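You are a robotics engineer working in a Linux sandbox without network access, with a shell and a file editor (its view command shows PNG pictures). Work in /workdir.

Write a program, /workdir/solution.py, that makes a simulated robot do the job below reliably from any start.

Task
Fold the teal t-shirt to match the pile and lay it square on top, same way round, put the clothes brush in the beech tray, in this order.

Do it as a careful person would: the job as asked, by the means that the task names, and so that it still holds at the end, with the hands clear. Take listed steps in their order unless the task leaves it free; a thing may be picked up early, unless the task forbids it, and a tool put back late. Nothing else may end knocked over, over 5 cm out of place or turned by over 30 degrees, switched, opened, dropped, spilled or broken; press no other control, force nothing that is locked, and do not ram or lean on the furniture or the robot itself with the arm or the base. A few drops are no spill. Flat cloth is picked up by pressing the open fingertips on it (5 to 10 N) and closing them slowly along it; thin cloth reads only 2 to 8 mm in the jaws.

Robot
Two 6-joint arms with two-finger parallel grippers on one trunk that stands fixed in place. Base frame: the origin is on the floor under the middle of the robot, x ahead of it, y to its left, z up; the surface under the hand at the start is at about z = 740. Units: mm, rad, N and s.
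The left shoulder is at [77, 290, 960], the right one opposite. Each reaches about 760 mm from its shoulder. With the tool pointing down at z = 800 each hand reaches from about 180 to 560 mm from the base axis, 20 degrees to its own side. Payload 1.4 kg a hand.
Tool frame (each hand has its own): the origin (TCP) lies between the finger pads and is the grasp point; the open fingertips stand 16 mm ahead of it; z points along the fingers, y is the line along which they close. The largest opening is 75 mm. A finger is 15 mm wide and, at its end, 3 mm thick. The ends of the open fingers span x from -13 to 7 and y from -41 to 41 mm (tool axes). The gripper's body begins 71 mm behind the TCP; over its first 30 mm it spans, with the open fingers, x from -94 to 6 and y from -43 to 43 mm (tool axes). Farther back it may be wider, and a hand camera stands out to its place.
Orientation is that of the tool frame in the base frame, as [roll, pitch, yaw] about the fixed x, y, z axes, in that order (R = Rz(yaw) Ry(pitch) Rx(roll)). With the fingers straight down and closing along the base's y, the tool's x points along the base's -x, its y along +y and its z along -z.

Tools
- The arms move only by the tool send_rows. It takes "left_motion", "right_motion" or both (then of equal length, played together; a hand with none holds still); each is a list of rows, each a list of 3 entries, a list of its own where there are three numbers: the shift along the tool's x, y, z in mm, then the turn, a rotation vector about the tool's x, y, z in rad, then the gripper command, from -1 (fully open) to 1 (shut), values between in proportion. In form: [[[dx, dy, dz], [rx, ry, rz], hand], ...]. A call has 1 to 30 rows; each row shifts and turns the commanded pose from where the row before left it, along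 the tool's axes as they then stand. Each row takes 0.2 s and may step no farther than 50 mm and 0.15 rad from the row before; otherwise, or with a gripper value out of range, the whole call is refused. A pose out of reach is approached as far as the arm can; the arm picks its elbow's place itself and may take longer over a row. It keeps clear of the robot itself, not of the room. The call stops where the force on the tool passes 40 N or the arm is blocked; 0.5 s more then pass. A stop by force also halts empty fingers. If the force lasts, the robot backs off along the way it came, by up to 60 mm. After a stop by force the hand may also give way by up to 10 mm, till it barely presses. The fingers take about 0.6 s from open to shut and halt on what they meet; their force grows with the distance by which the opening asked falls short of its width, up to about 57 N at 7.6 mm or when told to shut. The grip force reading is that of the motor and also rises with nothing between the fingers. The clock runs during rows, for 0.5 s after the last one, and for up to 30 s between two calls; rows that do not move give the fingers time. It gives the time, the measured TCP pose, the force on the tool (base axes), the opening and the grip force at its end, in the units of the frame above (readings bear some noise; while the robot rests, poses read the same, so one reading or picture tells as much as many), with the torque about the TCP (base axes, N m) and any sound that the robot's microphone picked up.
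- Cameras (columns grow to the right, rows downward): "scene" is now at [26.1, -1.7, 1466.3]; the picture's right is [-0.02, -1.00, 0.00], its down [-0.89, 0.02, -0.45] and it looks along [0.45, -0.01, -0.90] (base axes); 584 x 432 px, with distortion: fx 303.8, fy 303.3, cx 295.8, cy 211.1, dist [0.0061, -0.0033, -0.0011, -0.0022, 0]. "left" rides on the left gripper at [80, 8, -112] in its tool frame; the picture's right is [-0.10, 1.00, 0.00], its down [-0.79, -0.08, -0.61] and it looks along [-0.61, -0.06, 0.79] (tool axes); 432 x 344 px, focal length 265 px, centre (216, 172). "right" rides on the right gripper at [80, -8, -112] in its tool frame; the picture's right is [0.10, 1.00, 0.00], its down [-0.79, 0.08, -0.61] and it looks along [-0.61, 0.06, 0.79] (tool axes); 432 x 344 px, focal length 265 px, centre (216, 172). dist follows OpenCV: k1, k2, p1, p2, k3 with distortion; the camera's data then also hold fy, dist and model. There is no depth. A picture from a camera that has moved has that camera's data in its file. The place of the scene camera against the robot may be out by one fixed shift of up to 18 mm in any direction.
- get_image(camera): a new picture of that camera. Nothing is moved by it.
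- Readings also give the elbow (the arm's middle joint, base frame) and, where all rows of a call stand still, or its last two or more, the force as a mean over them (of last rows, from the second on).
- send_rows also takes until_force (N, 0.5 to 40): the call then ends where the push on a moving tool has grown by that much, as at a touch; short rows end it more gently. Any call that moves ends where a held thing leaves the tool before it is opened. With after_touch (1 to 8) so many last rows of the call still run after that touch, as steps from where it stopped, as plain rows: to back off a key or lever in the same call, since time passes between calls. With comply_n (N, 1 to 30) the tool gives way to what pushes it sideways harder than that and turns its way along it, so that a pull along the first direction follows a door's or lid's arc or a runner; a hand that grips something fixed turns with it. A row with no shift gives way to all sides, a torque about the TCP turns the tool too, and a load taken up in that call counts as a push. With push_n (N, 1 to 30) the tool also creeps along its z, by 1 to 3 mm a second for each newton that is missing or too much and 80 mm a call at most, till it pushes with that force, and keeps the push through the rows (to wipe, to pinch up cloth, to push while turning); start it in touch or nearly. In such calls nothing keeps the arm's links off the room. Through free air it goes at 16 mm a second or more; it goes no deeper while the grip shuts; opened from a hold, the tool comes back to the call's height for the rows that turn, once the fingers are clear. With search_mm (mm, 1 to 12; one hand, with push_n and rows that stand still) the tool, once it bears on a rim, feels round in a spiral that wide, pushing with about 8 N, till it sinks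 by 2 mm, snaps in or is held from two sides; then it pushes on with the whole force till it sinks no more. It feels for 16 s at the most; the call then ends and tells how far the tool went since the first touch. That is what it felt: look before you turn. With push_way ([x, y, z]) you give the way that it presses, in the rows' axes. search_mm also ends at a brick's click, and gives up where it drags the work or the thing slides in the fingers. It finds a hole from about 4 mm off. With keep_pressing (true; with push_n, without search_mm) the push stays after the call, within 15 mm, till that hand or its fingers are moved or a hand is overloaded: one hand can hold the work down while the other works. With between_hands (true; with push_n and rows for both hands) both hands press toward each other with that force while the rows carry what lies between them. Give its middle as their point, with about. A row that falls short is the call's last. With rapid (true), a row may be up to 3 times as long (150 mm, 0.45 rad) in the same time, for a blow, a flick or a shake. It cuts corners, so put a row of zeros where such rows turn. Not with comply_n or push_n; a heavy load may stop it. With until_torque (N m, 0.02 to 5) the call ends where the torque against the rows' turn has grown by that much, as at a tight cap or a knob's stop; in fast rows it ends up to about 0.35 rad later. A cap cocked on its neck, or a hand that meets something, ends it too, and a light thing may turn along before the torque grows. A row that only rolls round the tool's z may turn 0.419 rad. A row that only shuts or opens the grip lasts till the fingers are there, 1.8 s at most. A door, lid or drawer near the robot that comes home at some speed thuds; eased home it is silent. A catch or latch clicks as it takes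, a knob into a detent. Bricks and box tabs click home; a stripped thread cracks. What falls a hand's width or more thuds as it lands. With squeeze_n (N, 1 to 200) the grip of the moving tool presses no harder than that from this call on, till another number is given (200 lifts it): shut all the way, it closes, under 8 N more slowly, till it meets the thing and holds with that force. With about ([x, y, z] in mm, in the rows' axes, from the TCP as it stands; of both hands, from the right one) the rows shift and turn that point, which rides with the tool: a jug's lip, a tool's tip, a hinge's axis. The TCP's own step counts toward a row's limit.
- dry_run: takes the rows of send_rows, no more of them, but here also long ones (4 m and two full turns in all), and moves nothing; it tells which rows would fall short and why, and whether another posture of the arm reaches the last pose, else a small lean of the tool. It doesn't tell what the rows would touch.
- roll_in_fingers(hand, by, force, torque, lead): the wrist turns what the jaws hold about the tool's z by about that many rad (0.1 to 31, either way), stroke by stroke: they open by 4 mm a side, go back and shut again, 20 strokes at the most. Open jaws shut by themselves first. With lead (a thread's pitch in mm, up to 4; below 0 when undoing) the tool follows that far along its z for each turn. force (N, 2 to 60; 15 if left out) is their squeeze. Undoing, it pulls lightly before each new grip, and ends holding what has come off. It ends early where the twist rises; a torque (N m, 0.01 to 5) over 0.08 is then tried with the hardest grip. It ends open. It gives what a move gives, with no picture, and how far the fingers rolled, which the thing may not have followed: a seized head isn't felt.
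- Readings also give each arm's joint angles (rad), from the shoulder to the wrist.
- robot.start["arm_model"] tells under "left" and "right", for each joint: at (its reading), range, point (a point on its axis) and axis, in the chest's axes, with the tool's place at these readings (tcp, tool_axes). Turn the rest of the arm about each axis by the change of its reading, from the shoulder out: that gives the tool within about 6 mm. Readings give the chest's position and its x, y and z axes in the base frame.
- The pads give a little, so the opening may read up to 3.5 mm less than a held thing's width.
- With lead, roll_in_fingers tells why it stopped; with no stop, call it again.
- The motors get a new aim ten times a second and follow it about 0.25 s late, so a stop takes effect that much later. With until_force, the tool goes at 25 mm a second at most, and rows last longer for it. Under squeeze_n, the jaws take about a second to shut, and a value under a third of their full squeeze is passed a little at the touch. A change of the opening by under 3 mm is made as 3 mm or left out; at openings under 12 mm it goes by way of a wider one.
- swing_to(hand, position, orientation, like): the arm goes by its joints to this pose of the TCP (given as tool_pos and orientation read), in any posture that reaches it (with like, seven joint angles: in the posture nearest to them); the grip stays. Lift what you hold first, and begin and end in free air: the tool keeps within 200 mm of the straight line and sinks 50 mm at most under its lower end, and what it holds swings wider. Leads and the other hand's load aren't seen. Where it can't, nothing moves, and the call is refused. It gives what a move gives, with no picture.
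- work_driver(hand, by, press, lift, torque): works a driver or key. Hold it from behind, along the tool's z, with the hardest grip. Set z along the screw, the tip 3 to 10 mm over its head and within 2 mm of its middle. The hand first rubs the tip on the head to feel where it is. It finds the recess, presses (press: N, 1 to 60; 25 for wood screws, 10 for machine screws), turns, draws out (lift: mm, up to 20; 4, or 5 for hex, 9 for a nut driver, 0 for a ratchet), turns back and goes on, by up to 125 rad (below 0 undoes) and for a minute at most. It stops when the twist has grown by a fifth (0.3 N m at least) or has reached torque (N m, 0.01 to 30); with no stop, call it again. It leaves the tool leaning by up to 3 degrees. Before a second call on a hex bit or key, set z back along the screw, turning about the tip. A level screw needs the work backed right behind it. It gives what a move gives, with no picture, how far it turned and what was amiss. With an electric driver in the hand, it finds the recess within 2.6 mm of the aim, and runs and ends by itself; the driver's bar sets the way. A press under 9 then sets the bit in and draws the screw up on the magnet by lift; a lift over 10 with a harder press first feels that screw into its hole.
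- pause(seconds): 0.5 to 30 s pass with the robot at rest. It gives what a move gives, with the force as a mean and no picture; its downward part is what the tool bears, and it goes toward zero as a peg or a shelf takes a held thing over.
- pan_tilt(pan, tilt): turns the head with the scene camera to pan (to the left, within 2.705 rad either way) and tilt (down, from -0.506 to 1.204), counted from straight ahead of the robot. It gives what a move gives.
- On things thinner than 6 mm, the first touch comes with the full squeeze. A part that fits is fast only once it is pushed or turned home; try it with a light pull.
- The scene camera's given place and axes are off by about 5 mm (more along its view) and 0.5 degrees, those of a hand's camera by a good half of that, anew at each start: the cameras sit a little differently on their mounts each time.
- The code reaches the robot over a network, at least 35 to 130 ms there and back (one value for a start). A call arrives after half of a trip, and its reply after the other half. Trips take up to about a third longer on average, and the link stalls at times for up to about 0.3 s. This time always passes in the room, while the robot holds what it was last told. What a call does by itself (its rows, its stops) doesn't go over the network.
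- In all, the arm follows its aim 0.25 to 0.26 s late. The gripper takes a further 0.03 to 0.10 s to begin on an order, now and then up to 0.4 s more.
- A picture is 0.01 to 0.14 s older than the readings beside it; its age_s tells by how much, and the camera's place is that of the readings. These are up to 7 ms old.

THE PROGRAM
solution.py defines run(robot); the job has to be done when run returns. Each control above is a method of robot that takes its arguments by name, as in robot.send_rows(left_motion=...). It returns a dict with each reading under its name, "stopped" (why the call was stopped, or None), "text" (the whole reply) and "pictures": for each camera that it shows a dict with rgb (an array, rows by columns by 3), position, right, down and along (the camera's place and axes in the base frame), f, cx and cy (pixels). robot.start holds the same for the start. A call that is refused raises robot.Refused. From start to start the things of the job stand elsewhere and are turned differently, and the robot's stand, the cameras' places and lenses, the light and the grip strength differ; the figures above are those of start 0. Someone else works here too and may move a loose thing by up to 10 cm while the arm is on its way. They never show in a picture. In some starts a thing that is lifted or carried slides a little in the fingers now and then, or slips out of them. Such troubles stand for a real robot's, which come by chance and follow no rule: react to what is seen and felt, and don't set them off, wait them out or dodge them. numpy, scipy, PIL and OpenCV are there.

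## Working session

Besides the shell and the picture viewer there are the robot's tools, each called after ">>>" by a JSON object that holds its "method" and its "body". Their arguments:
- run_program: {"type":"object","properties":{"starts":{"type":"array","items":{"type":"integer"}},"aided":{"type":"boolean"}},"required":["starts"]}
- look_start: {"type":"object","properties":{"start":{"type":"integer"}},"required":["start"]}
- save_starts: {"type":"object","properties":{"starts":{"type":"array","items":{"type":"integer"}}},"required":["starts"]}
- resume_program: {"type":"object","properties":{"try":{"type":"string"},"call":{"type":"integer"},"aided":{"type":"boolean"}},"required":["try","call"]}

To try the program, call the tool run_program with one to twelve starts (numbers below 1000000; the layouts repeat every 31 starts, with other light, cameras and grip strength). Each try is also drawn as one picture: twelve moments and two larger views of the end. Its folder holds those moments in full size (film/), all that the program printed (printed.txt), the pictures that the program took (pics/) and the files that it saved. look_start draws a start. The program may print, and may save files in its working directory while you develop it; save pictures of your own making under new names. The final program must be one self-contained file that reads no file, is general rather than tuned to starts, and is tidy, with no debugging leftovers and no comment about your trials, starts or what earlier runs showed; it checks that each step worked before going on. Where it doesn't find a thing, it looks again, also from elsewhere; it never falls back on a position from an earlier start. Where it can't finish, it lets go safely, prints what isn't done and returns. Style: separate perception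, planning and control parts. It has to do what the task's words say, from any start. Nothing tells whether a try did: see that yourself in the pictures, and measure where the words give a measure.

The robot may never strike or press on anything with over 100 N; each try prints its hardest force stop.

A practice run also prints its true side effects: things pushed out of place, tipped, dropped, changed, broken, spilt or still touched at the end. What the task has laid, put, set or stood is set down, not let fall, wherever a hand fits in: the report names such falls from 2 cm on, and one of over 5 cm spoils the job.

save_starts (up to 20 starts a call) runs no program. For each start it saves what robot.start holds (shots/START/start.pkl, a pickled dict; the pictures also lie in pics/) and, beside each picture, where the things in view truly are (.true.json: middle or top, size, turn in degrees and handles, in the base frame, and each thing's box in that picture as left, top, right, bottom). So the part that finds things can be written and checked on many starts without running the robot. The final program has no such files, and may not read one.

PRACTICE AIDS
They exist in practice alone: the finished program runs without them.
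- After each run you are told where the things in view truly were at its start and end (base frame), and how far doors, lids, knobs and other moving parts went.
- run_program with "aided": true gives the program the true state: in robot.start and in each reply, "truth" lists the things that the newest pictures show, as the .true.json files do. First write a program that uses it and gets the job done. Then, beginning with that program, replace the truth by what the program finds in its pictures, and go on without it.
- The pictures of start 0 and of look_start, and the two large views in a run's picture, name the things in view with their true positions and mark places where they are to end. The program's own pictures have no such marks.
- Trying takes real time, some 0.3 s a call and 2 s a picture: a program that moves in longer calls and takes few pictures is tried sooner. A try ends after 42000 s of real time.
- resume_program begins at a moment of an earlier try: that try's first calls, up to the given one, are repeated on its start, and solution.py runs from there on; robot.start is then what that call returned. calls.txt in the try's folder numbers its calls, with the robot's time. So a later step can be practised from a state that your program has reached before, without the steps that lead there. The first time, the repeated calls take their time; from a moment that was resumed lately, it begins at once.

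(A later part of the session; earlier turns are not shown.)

```bash
cd /workdir && ls && wc -l src/* && cat src/a_head.py src/b_see.py
```

```text
__pycache__
dev
mk.sh
pics
runs
shots
solution.py
src
start0
tools
v
   97 src/a_head.py
  385 src/b_see.py
  151 src/c_kin.py
  303 src/d_plan.py
  179 src/e_ctl.py
  308 src/f_job.py
 1423 total
"""Folds the teal t-shirt, lays it on the pile, then puts the clothes brush in the tray.

Lengths are in mm and angles in degrees, in the robot's base frame, unless a name says otherwise.
"""
import math
from dataclasses import dataclass, field, replace
from functools import reduce

import cv2
import numpy as np
from scipy.interpolate import PchipInterpolator
from scipy.ndimage import gaussian_filter1d, map_coordinates
from scipy.optimize import least_squares
from scipy.spatial import ConvexHull
from scipy.spatial.transform import Rotation

HANDS = ("left", "right")
SIDE = {"left": 1.0, "right": -1.0}
UP = np.array([0.0, 0.0, 1.0])
FULL_OPENING = 75.0
TABLE_Z = 740.0
CLOTH_Z = TABLE_Z + 3
PLATE_CORNER = np.array([152.7, 401.0, 910.0])  # the plate that carries the arms: x, |y|, z
PLATE_REAR = -71.5
PILE_TOP = TABLE_Z + 38
TRAY_RIM, TRAY_FLOOR = 25.0, 5.0  # heights over the table


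class Trouble(Exception):
    """A step has not worked."""


def norm(v):
    return float(np.linalg.norm(v))


def unit(v):
    return np.asarray(v, float) / max(norm(v), 1e-9)


def way(angle):
    """The level unit vector of a heading."""
    return np.array([math.cos(math.radians(angle)), math.sin(math.radians(angle))])


def heading(v):
    return math.degrees(math.atan2(v[1], v[0]))


def wrap(angle, period=360.0):
    return (angle + period / 2) % period - period / 2


def at(xy, z):
    return np.array([xy[0], xy[1], z], float)


def turn(rotvec):
    return cv2.Rodrigues(np.asarray(rotvec, float))[0]


def rotvec_of(axes):
    return Rotation.from_matrix(axes).as_rotvec()


def tempered(misfits):
    """Misfits for a least-squares fit that pays little heed to the large ones."""
    return np.sign(misfits) * np.sqrt(np.log1p(misfits ** 2))


@dataclass
class Box:
    """A thing on the table. Its own axes run along its heading (on clothes, toward the collar) and to the left of it."""
    middle: np.ndarray
    heading: float
    size: tuple

    def at(self, middle, heading):
        return Box(np.array(middle, float), float(heading), self.size)

    def axes(self):
        return np.array([way(self.heading), way(self.heading + 90)])

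    def point(self, ahead, left):
        return self.middle + np.array([ahead, left]) @ self.axes()

    def local(self, points):
        return (points - self.middle) @ self.axes().T

    def corners(self, margin=0.0):
        a, b = np.array(self.size) / 2 + margin
        return np.array([self.point(a, b), self.point(-a, b), self.point(-a, -b), self.point(a, -b)])

    def distance(self, points):
        """How far points lie outside the box; below zero inside it."""
        out = np.abs(self.local(points)) - np.array(self.size) / 2
        return np.linalg.norm(np.maximum(out, 0), axis=-1) + np.minimum(out.max(-1), 0)


# ---------------------------------------------------------------------------------------------
# Perception
# ---------------------------------------------------------------------------------------------

OUTLINE_SHORTFALL = 1.5  # by which the cloth's outline in a scene picture lies inside its edge


class Camera:
    """The place, axes and lens with which a picture was taken."""

    def __init__(self, picture, fix=np.zeros(6)):
        self.rgb = np.array(picture["rgb"], np.float32)
        self.eye = np.array(picture["position"], float) + fix[:3]
        self.axes = turn(fix[3:]) @ np.array([picture["right"], picture["down"], picture["along"]], float).T
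        self.focal = np.array([picture["f"], picture.get("fy", picture["f"])])
        self.centre = np.array([picture["cx"], picture["cy"]])
        self.dist = picture.get("dist", [0.0] * 5)

    def pixels(self, points):
        local = (points - self.eye) @ self.axes
        x, y = (np.clip(local[..., i] / np.maximum(local[..., 2], 1.0), -2, 2) for i in (0, 1))
        k1, k2, p1, p2, k3 = self.dist
        r = x * x + y * y
        swell = 1 + r * (k1 + r * (k2 + r * k3))
        bent = [x * swell + 2 * p1 * x * y + p2 * (r + 2 * x * x), y * swell + 2 * p2 * x * y + p1 * (r + 2 * y * y)]
        return np.stack(bent, -1) * self.focal + self.centre

    def colours(self, points):
        """The colours seen toward a two-dimensional array of points; NaN outside the picture."""
        return cv2.remap(self.rgb, self.pixels(points).astype(np.float32), None, cv2.INTER_LINEAR, borderValue=(math.nan,) * 3)

    def rays(self, pixels):
        """Directions toward pixels, for a lens without distortion."""
        return np.column_stack([(pixels - self.centre) / self.focal, np.ones(len(pixels))]) @ self.axes.T


def plate_edge(picture):
    """Rays from the scene camera to the rim of the robot's dark plate, each with the rim's true place and outward direction."""
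    camera = Camera(picture)
    front, side, top = PLATE_CORNER
    rim = [(x, y, s, 0) for y in np.arange(40 - side, side - 39, 12) for x, s in ((front, 1), (PLATE_REAR, -1))]
    rim += [(x, s * side, 0, s) for x in np.arange(PLATE_REAR + 12, front - 11, 4) for s in (-1, 1)]
    points, outward = np.array([at(r[:2], top) for r in rim]), np.array([at(r[2:], 0) for r in rim])
    steps = np.arange(-40, 40.1, 0.25)
    grey = camera.colours(points[:, None] + steps[:, None] * outward[:, None]).mean(2)
    blur = lambda width, order: np.nan_to_num(gaussian_filter1d(grey, width, order=order, mode="nearest"))
    rise, rows = blur(4, 1), np.arange(len(grey))
    peak = (rise / (blur(12, 0) + 10)).argmax(1)
    peak = np.where(np.abs(np.arange(len(steps)) - peak[:, None]) < 10, rise, 0).argmax(1)
    deep, inner, outer = (np.nan_to_num(grey[rows, np.clip(peak + d, 0, len(steps) - 1)]) for d in (-40, -14, 14))
    good = (outer > 1.2 * inner + 4) & (inner < 1.8 * np.nanmedian(grey[:, :40]))
    good &= (np.abs(inner - deep) < 0.25 * (outer - inner)) & (np.abs(steps[peak]) < 35)
    return (points + steps[peak, None] * outward - camera.eye)[good], points[good], outward[good]


def aim_scene_camera(pictures):
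    """The shift and turn of the scene camera that bring the robot's plate to where its pictures show it."""
    rays, points, outward = (np.vstack(part) for part in zip(*map(plate_edge, pictures)))
    doubt = np.array([9.0, 9.0, 6.0, 0.005, 0.005, 0.005])

    def misfit(fix, slack):
        eye, turned = np.array(pictures[0]["position"]) + fix[:3], rays @ turn(fix[3:]).T
        gaps = ((eye + turned * (PLATE_CORNER[2] - eye[2]) / turned[:, 2:] - points) * outward).sum(1) / slack
        return np.concatenate([0.7 * tempered(gaps), fix / doubt])

    fix = np.zeros(6)
    for slack in (12.0, 5.0, 2.0, 1.0):
        fix = least_squares(misfit, fix, x_scale=doubt, args=(slack,)).x
    return fix


class View:
    """A picture redrawn as a part of the table seen from straight above, with masks of what lies there."""

    def __init__(self, camera, low=(120.0, -720.0), high=(900.0, 760.0), step=1.5):
        self.eye, self.low, self.step = camera.eye, np.array(low, float), step
        y, x = np.mgrid[low[1]:high[1]:step, low[0]:high[0]:step]
        self.grid = np.stack([x, y], -1)
        rgb = camera.colours(np.stack([x, y, np.full_like(x, CLOTH_Z)], -1))
        self.seen = np.isfinite(rgb[..., 0])
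        if self.eye[0] < PLATE_CORNER[0] and self.eye[2] > PLATE_CORNER[2] + 100:
            over = self.lifted(self.grid, PLATE_CORNER[2])
            self.seen &= (over[..., 0] > PLATE_CORNER[0] + 2) | (np.abs(over[..., 1]) > PLATE_CORNER[1] + 2)
        rgb = cv2.GaussianBlur(np.nan_to_num(rgb, nan=100.0), (0, 0), 1.0) + 6
        greyish = self.seen & (rgb.min(2) > 0.75 * rgb.max(2)) & (rgb.max(2) < 235)
        if greyish.any():
            cast = np.median(rgb[greyish], axis=0)
            rgb = rgb * cast.mean() / cast
        red, green, blue = np.moveaxis(rgb, -1, 0)
        self.brightness = rgb.mean(2)
        self.vivid = 1 - rgb.min(2) / rgb.max(2)
        self.redness = (red - green) / np.maximum(red - blue, 1)
        self.teal = self.seen & (green > 1.45 * red) & (blue > 0.76 * green) & (blue < 1.3 * green)
        self.warm = self.seen & (red > 1.3 * blue) & (red > green) & (green > blue)

    def lifted(self, points, z):
        """Where things that seem to lie at these places of the table are, if they are at height z."""
        return self.eye[:2] + (points - self.eye[:2]) * (self.eye[2] - z) / (self.eye[2] - CLOTH_Z)

    def dropped(self, points, z):
        """Where on the table points at height z seem to lie."""
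        return self.eye[:2] + (points - self.eye[:2]) * (self.eye[2] - CLOTH_Z) / (self.eye[2] - z)

    def sample(self, layer, points):
        cells = np.round((np.asarray(points) - self.low) / self.step).astype(int)
        return layer[np.clip(cells[..., 1], 0, layer.shape[0] - 1), np.clip(cells[..., 0], 0, layer.shape[1] - 1)]

    def outlines(self, mask, least_area, neck=6.0):
        """The outlines of a mask's patches, largest first, with links narrower than neck cut."""
        size = 2 * round(neck / self.step / 2) + 1
        mask = cv2.morphologyEx(mask.astype(np.uint8), cv2.MORPH_CLOSE, np.ones((3, 3), np.uint8))
        cv2.drawContours(mask, cv2.findContours(mask, cv2.RETR_EXTERNAL, cv2.CHAIN_APPROX_NONE)[0], -1, 1, cv2.FILLED)
        mask = cv2.morphologyEx(mask, cv2.MORPH_OPEN, cv2.getStructuringElement(cv2.MORPH_ELLIPSE, (size, size)))
        found = [self.low + self.step * c[:, 0] for c in cv2.findContours(mask, cv2.RETR_EXTERNAL, cv2.CHAIN_APPROX_NONE)[0]]
        return sorted((o for o in found if area(o) > least_area), key=area, reverse=True)

    def true_edge(self, outline):
        """The part of an outline that is not merely the edge of what the camera sees."""
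        inner = cv2.erode(self.seen.astype(np.uint8), np.ones((7, 7), np.uint8), borderValue=0)
        return outline[self.sample(inner, outline) > 0]


def area(outline):
    return cv2.contourArea(outline.astype(np.float32))


def bounding_box(outline):
    """The smallest box round an outline, headed along its longer side."""
    middle, (a, b), angle = cv2.minAreaRect(outline.astype(np.float32))
    return Box(np.array(middle), wrap(angle + 90 * (b > a), 180), (max(a, b), min(a, b)))


def beyond(points, corners):
    """How far each point lies outside the convex hull of the corners; below zero inside it."""
    planes = ConvexHull(corners).equations
    return (points @ planes[:, :2].T + planes[:, 2]).max(-1)


@dataclass
class Shape:
    """A rigid thing's size, and the corners and heights that make its silhouette."""
    size: tuple
    heights: tuple
    corners: tuple = None

    def silhouette(self, view, middle, heading):
        box = Box(middle, heading, self.size)
        corners = np.array([box.point(*c) for c in self.corners]) if self.corners else box.corners()
        return np.vstack([view.dropped(corners, TABLE_Z + z) for z in self.heights])

    def fit(self, view, outline, guess):
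        """Moves the silhouette from a guess onto an outline. Also gives the share of it that the outline bears out."""
        points = view.true_edge(outline)[::2]
        pose = np.array([*guess.middle, guess.heading])

        def gaps(pose, points):
            return beyond(points, self.silhouette(view, pose[:2], pose[2]))

        for slack in (15.0, 6.0, 3.0):
            near = points[np.abs(gaps(pose, points)) < 4 * slack]
            if len(near) > 12:
                pose = least_squares(lambda p: np.append(gaps(p, near), (p[:2] - guess.middle) / 4), pose, loss="cauchy", f_scale=slack).x
        borne = (np.abs(gaps(pose, points)) < 9).sum() * 2.2 * view.step
        return Box(pose[:2], pose[2], self.size), borne / ConvexHull(self.silhouette(view, pose[:2], pose[2])).area

    def best_fit(self, view, outlines, turns=(0,), least_share=0.5):
        """The thing's place on the outline that suits it best, or None."""
        fits = []
        for outline in outlines:
            box = bounding_box(view.lifted(outline, TABLE_Z + np.mean(self.heights)))
            if 0.6 < box.size[0] / self.size[0] < 1.45 and box.size[1] < self.size[1] + 80:
                fits += [self.fit(view, outline, box.at(box.middle, box.heading + t)) for t in turns]
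        box, share = max(fits, key=lambda fit: fit[1], default=(None, 0))
        return box if share > least_share else None


PILE = Shape((234.0, 204.0), (20, 30), ((118, 103), (-113, 95), (-116, -105), (108, -110)))
TOPPED_PILE = Shape((240.0, 212.0), (20, 48))
TRAY = Shape((191.0, 102.0), (11, 29))
BRUSH = Shape((118.0, 43.0), (22, 39))


def find_tray(view):
    outlines = [o for o in view.outlines(view.warm, 9000) if area(o) < 32000]
    return TRAY.best_fit(view, outlines)


def follow_tray(view, guess):
    """The tray near a guess, of which the view may show only parts, or None."""
    outlines = view.outlines(view.warm & (guess.distance(view.grid) < 60), 150)
    if not outlines:
        return None
    tray = TRAY.fit(view, np.vstack(outlines), guess)[0]
    gaps = beyond(view.grid, TRAY.silhouette(view, tray.middle, tray.heading))
    expected, found = view.seen & (gaps < 0), view.warm & (gaps < 60)
    return tray if (expected & found).sum() > 0.7 * (expected | found).sum() and norm(tray.middle - guess.middle) < 35 else None


def find_brush(view):
    return BRUSH.best_fit(view, view.outlines(view.warm & (view.redness > 0.565) & (view.redness < 0.8), 1500, 14))


def print_place(view, outline):
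    """The middle of the pale print within a garment's outline, or None."""
    inside = cv2.fillPoly(np.zeros(view.seen.shape, np.uint8), [((outline - view.low) / view.step).astype(np.int32)], 1)
    patches = view.outlines((inside > 0) & view.seen & ~view.teal, 800, 12)
    return patches[0].mean(0) if patches else None


def find_pile(view):
    """The pile of folded shirts, headed away from the print on its top."""
    for outline in view.outlines(view.teal, 25000, 20)[::-1]:
        box = bounding_box(view.lifted(outline, PILE_TOP))
        if box.size[0] < 300:
            mark = print_place(view, outline)
            collar = 0.0 if mark is None else heading(box.middle - view.lifted(mark, PILE_TOP))
            return follow_pile(view, box.at(box.middle, collar + wrap(box.heading - collar, 90)))
    return None


def follow_pile(view, guess, shape=PILE, strip=None):
    """The pile near a guess, apart from the strip if one lies there, or None."""
    outlines = view.outlines(view.teal & (strip is None or strip.distance(view.grid) > 6), 15000, 8)
    if not outlines:
        return None
    outline = max(outlines, key=lambda o: cv2.pointPolygonTest(o.astype(np.float32), guess.middle.tolist(), True))
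    box, share = max((shape.fit(view, outline, guess.at(guess.middle, guess.heading + t)) for t in (0, -15, 15)), key=lambda fit: fit[1])
    return replace(box, size=PILE.size) if share > 0.35 else None


def find_shirt(view, pile):
    """The outline of the loose shirt, counterclockwise, or None."""
    off_pile = beyond(view.grid, PILE.silhouette(view, pile.middle, pile.heading)) > 8
    outlines = view.outlines(view.teal & off_pile, 30000, 8)
    if not outlines:
        return None
    return outlines[0] if cv2.contourArea(outlines[0].astype(np.float32), True) > 0 else outlines[0][::-1]


def edge_point(outline, corner_heading, distance):
    """A point of an outline and the inward heading there, a distance on (counterclockwise) from its outermost corner."""
    path = np.roll(outline, -int(np.argmax(outline @ way(corner_heading))), axis=0)[::int(np.sign(distance))]
    reach = np.maximum.accumulate(np.linalg.norm(path - path[0], axis=1))
    before, point, after = (path[np.abs(reach - abs(distance) - d) < 8].mean(0) for d in (-45, 0, 10))
    return point, heading(after - before) + 90 * np.sign(distance)


def strip_edges(outline, strip, ahead):
    """How far to the left of a strip's axis its right and its left edge lie at a station."""
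    local = strip.local(outline)
    across = local[np.abs(local[:, 0] - ahead) < 15, 1]
    middle = (across.min() + across.max()) / 2
    return np.median(across[across <= middle]), np.median(across[across >= middle])


def measure_strip(outline, about):
    """The box along the middle line of the shirt with its sides folded under, headed roughly as given."""
    box = bounding_box(outline)
    box = box.at(box.middle, about + wrap(box.heading - about, 180))
    stations = np.linspace(-0.42, 0.36, 12) * box.size[0]
    edges = np.array([strip_edges(outline, box, s) for s in stations])
    slope, offset = np.polyfit(stations, edges.mean(1), 1)
    box = box.at(box.point(0, offset), box.heading + math.degrees(math.atan(slope)))
    ahead = box.local(outline)[:, 0]
    hem, collar = np.percentile(ahead, (4, 99))
    return Box(box.point((hem + collar) / 2, 0), box.heading, (collar - hem, float(np.diff(edges).max())))


def find_clutter(view, brush):
    """Points of the table on which something other than the clothes and the brush lies."""
    usual = cv2.medianBlur(np.clip(view.brightness, 0, 255).astype(np.uint8), 61)
    odd = view.seen & ((view.vivid > 0.35) | (view.brightness < 0.75 * usual))
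    known = cv2.dilate(view.teal.astype(np.uint8), np.ones((25, 25), np.uint8)) > 0
    known |= beyond(view.grid, np.vstack([BRUSH.silhouette(view, brush.middle, brush.heading), brush.corners()])) < 20
    return np.vstack([np.empty((0, 2)), *view.outlines(odd & ~known, 150, 9)])


def gap_field(outline, margin=300):
    """A function that tells how far points lie outside an outline; below zero inside it."""
    low = outline.min(0) - margin
    inside = cv2.fillPoly(np.zeros((np.ptp(outline, axis=0)[::-1] + 2 * margin).astype(int), np.uint8), [np.round(outline - low).astype(np.int32)], 1)
    gaps = cv2.GaussianBlur(cv2.distanceTransform(1 - inside, cv2.DIST_L2, 0) - cv2.distanceTransform(inside, cv2.DIST_L2, 0), (0, 0), 1.5)
    return lambda points: map_coordinates(gaps, (points - low).T[::-1], float, order=1, mode="nearest")


class Sight:
    """A hand camera's picture, with the arm's posture as it was read. Places are in tool axes, from the fingertips."""

    def __init__(self, picture, arm, opening):
        self.picture, self.arm, self.camera = picture, arm, Camera(picture)
        self.eye = (self.camera.eye - arm.tip) @ arm.axes
        self.finger_ends = np.array([[8.0, s * (opening / 2 + 1.5), 0.0] for s in (-1, 1)])

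    def pixels(self, places):
        return np.round(self.camera.pixels(self.arm.tip + places @ self.arm.axes.T)).astype(np.int32)

    def rays(self, pixels):
        return self.camera.rays(pixels) @ self.arm.axes

    def hidden(self, laden=False):
        """The part of the picture that the hand fills, and with laden the brush in it."""
        mask = np.zeros(self.camera.rgb.shape[:2], np.uint8)
        mask[int(0.68 * len(mask)):] = 1
        for end, side in zip(self.pixels(self.finger_ends), (-1, 1)):
            cv2.fillPoly(mask, [(end + np.array([(-14, -16), (16, -16), (125, 110), (-24, 110)]) * (side, 1)).astype(np.int32)], 1)
        if laden:
            cv2.fillPoly(mask, [self.pixels(np.array([(85, 28, -24), (85, -28, -24), (-85, -28, -24), (-85, 28, -24)]))], 1)
        return mask > 0

    def cloth_edge(self):
        """Rays to where teal ends."""
        red, green, _ = np.moveaxis(cv2.GaussianBlur(self.camera.rgb, (0, 0), 1.3) + 25, -1, 0)
        edge = cv2.Canny(np.clip(400 * (green - red) / green + 30, 0, 255).astype(np.uint8), 60, 110, L2gradient=True)
        return self.rays(np.argwhere((edge > 0) & ~self.hidden())[::4, ::-1])


def finger_rays(sights):
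    """Rays to the ends of the two fingers, which stay in place through sights taken at one opening."""
    green = cv2.GaussianBlur(np.median([sight.camera.rgb[..., 1] for sight in sights], axis=0), (0, 0), 0.8)
    ends = []
    for column, row in sights[0].pixels(sights[0].finger_ends) - 14:
        patch = green[row:row + 36, column:column + 29]
        _, parts = cv2.connectedComponents((patch < (np.percentile(patch, 10) + np.median(patch[:6])) / 2).astype(np.uint8))
        finger = np.argwhere(parts == np.bincount(parts[-8:].ravel(), minlength=2)[1:].argmax() + 1)
        ends.append(finger[:8].mean(0)[::-1] + (column, row - 1) if len(finger) else (column + 14, row + 14))
    return sights[0].rays(np.array(ends))


def strike(eye, rays, z):
    """Where rays from an eye meet the level z."""
    return (eye + rays * (z - eye[2]) / rays[:, 2:])[:, :2]


class Calibration:
    """How far a hand and its camera truly lie from where they are read."""

    MOUNT_DOUBT = np.array([2.0, 2.0, 3.0, 0.0035, 0.0035, 0.0035])

    def __init__(self, hand):
        self.hand = hand
        upright = [Arm(hand, at(arm_base(hand) + reach * way(0), TABLE_Z), tool_axes()) for reach in (240, 340, 440)]
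        self.upright_shifts = np.array([arm.flaws()[:, :3] for arm in upright])  # here the readings are nearly true
        self.mount, self.sizes = np.zeros(6), np.zeros(len(upright[0].flaws()))

    def learn(self, sights, weights, outline):
        """Finds the sizes of the arm's flaws with which the sights show the shirt on its known outline."""
        gap, fingers = gap_field(outline), finger_rays(sights)
        edges = [(sight, sight.arm.flaws(), sight.cloth_edge(), weight) for sight, weight in zip(sights, weights)]

        def misfit(guess, slack):
            mount, sizes = guess[:6] * self.MOUNT_DOUBT, guess[6:]
            aim = turn(mount[3:]).T
            ends = strike(sights[0].eye + mount[:3], fingers @ aim, 0) - sights[0].finger_ends[:, :2]
            parts = [guess, 4 * tempered(ends.ravel() / 2), ((sizes @ self.upright_shifts - (0, 0, 0.8)) / (7, 7, 1)).ravel()]
            for sight, flaws, rays, weight in edges:
                tip, axes = sight.arm.changed(sizes @ flaws)
                gaps = gap(strike(tip + axes @ (sight.eye + mount[:3]), rays @ aim @ axes.T, CLOTH_Z + 1)) - OUTLINE_SHORTFALL
                parts.append(6 * weight / math.sqrt(len(rays) + 30) * tempered(gaps / slack))
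            return np.concatenate(parts)

        guess = np.zeros(6 + len(self.sizes))
        for slack in (24.0, 10.0, 5.0):
            guess = least_squares(misfit, guess, args=(slack,), ftol=1e-5, max_nfev=40).x
        self.mount, self.sizes = guess[:6] * self.MOUNT_DOUBT, guess[6:]

    def true_pose(self, tip, axes):
        arm = Arm(self.hand, tip, axes)
        return arm.changed(self.sizes @ arm.flaws())

    def read_pose(self, tip, axes):
        """What is read when the hand truly has this pose."""
        wanted = Arm(self.hand, tip, axes)
        for _ in range(2):
            tip, axes = wanted.changed(-self.sizes @ Arm(self.hand, tip, axes).flaws())
        return tip, axes

    def camera(self, sight, laden):
        """The camera of a sight as it truly stood, blind where the hand is in its way."""
        tip, axes = self.true_pose(sight.arm.tip, sight.arm.axes)
        shift = tip + axes @ (sight.eye + self.mount[:3]) - sight.camera.eye
        camera = Camera(sight.picture, np.concatenate([shift, rotvec_of(axes @ turn(self.mount[3:]) @ sight.arm.axes.T)]))
        camera.rgb[sight.hidden(laden)] = math.nan
        return camera
```

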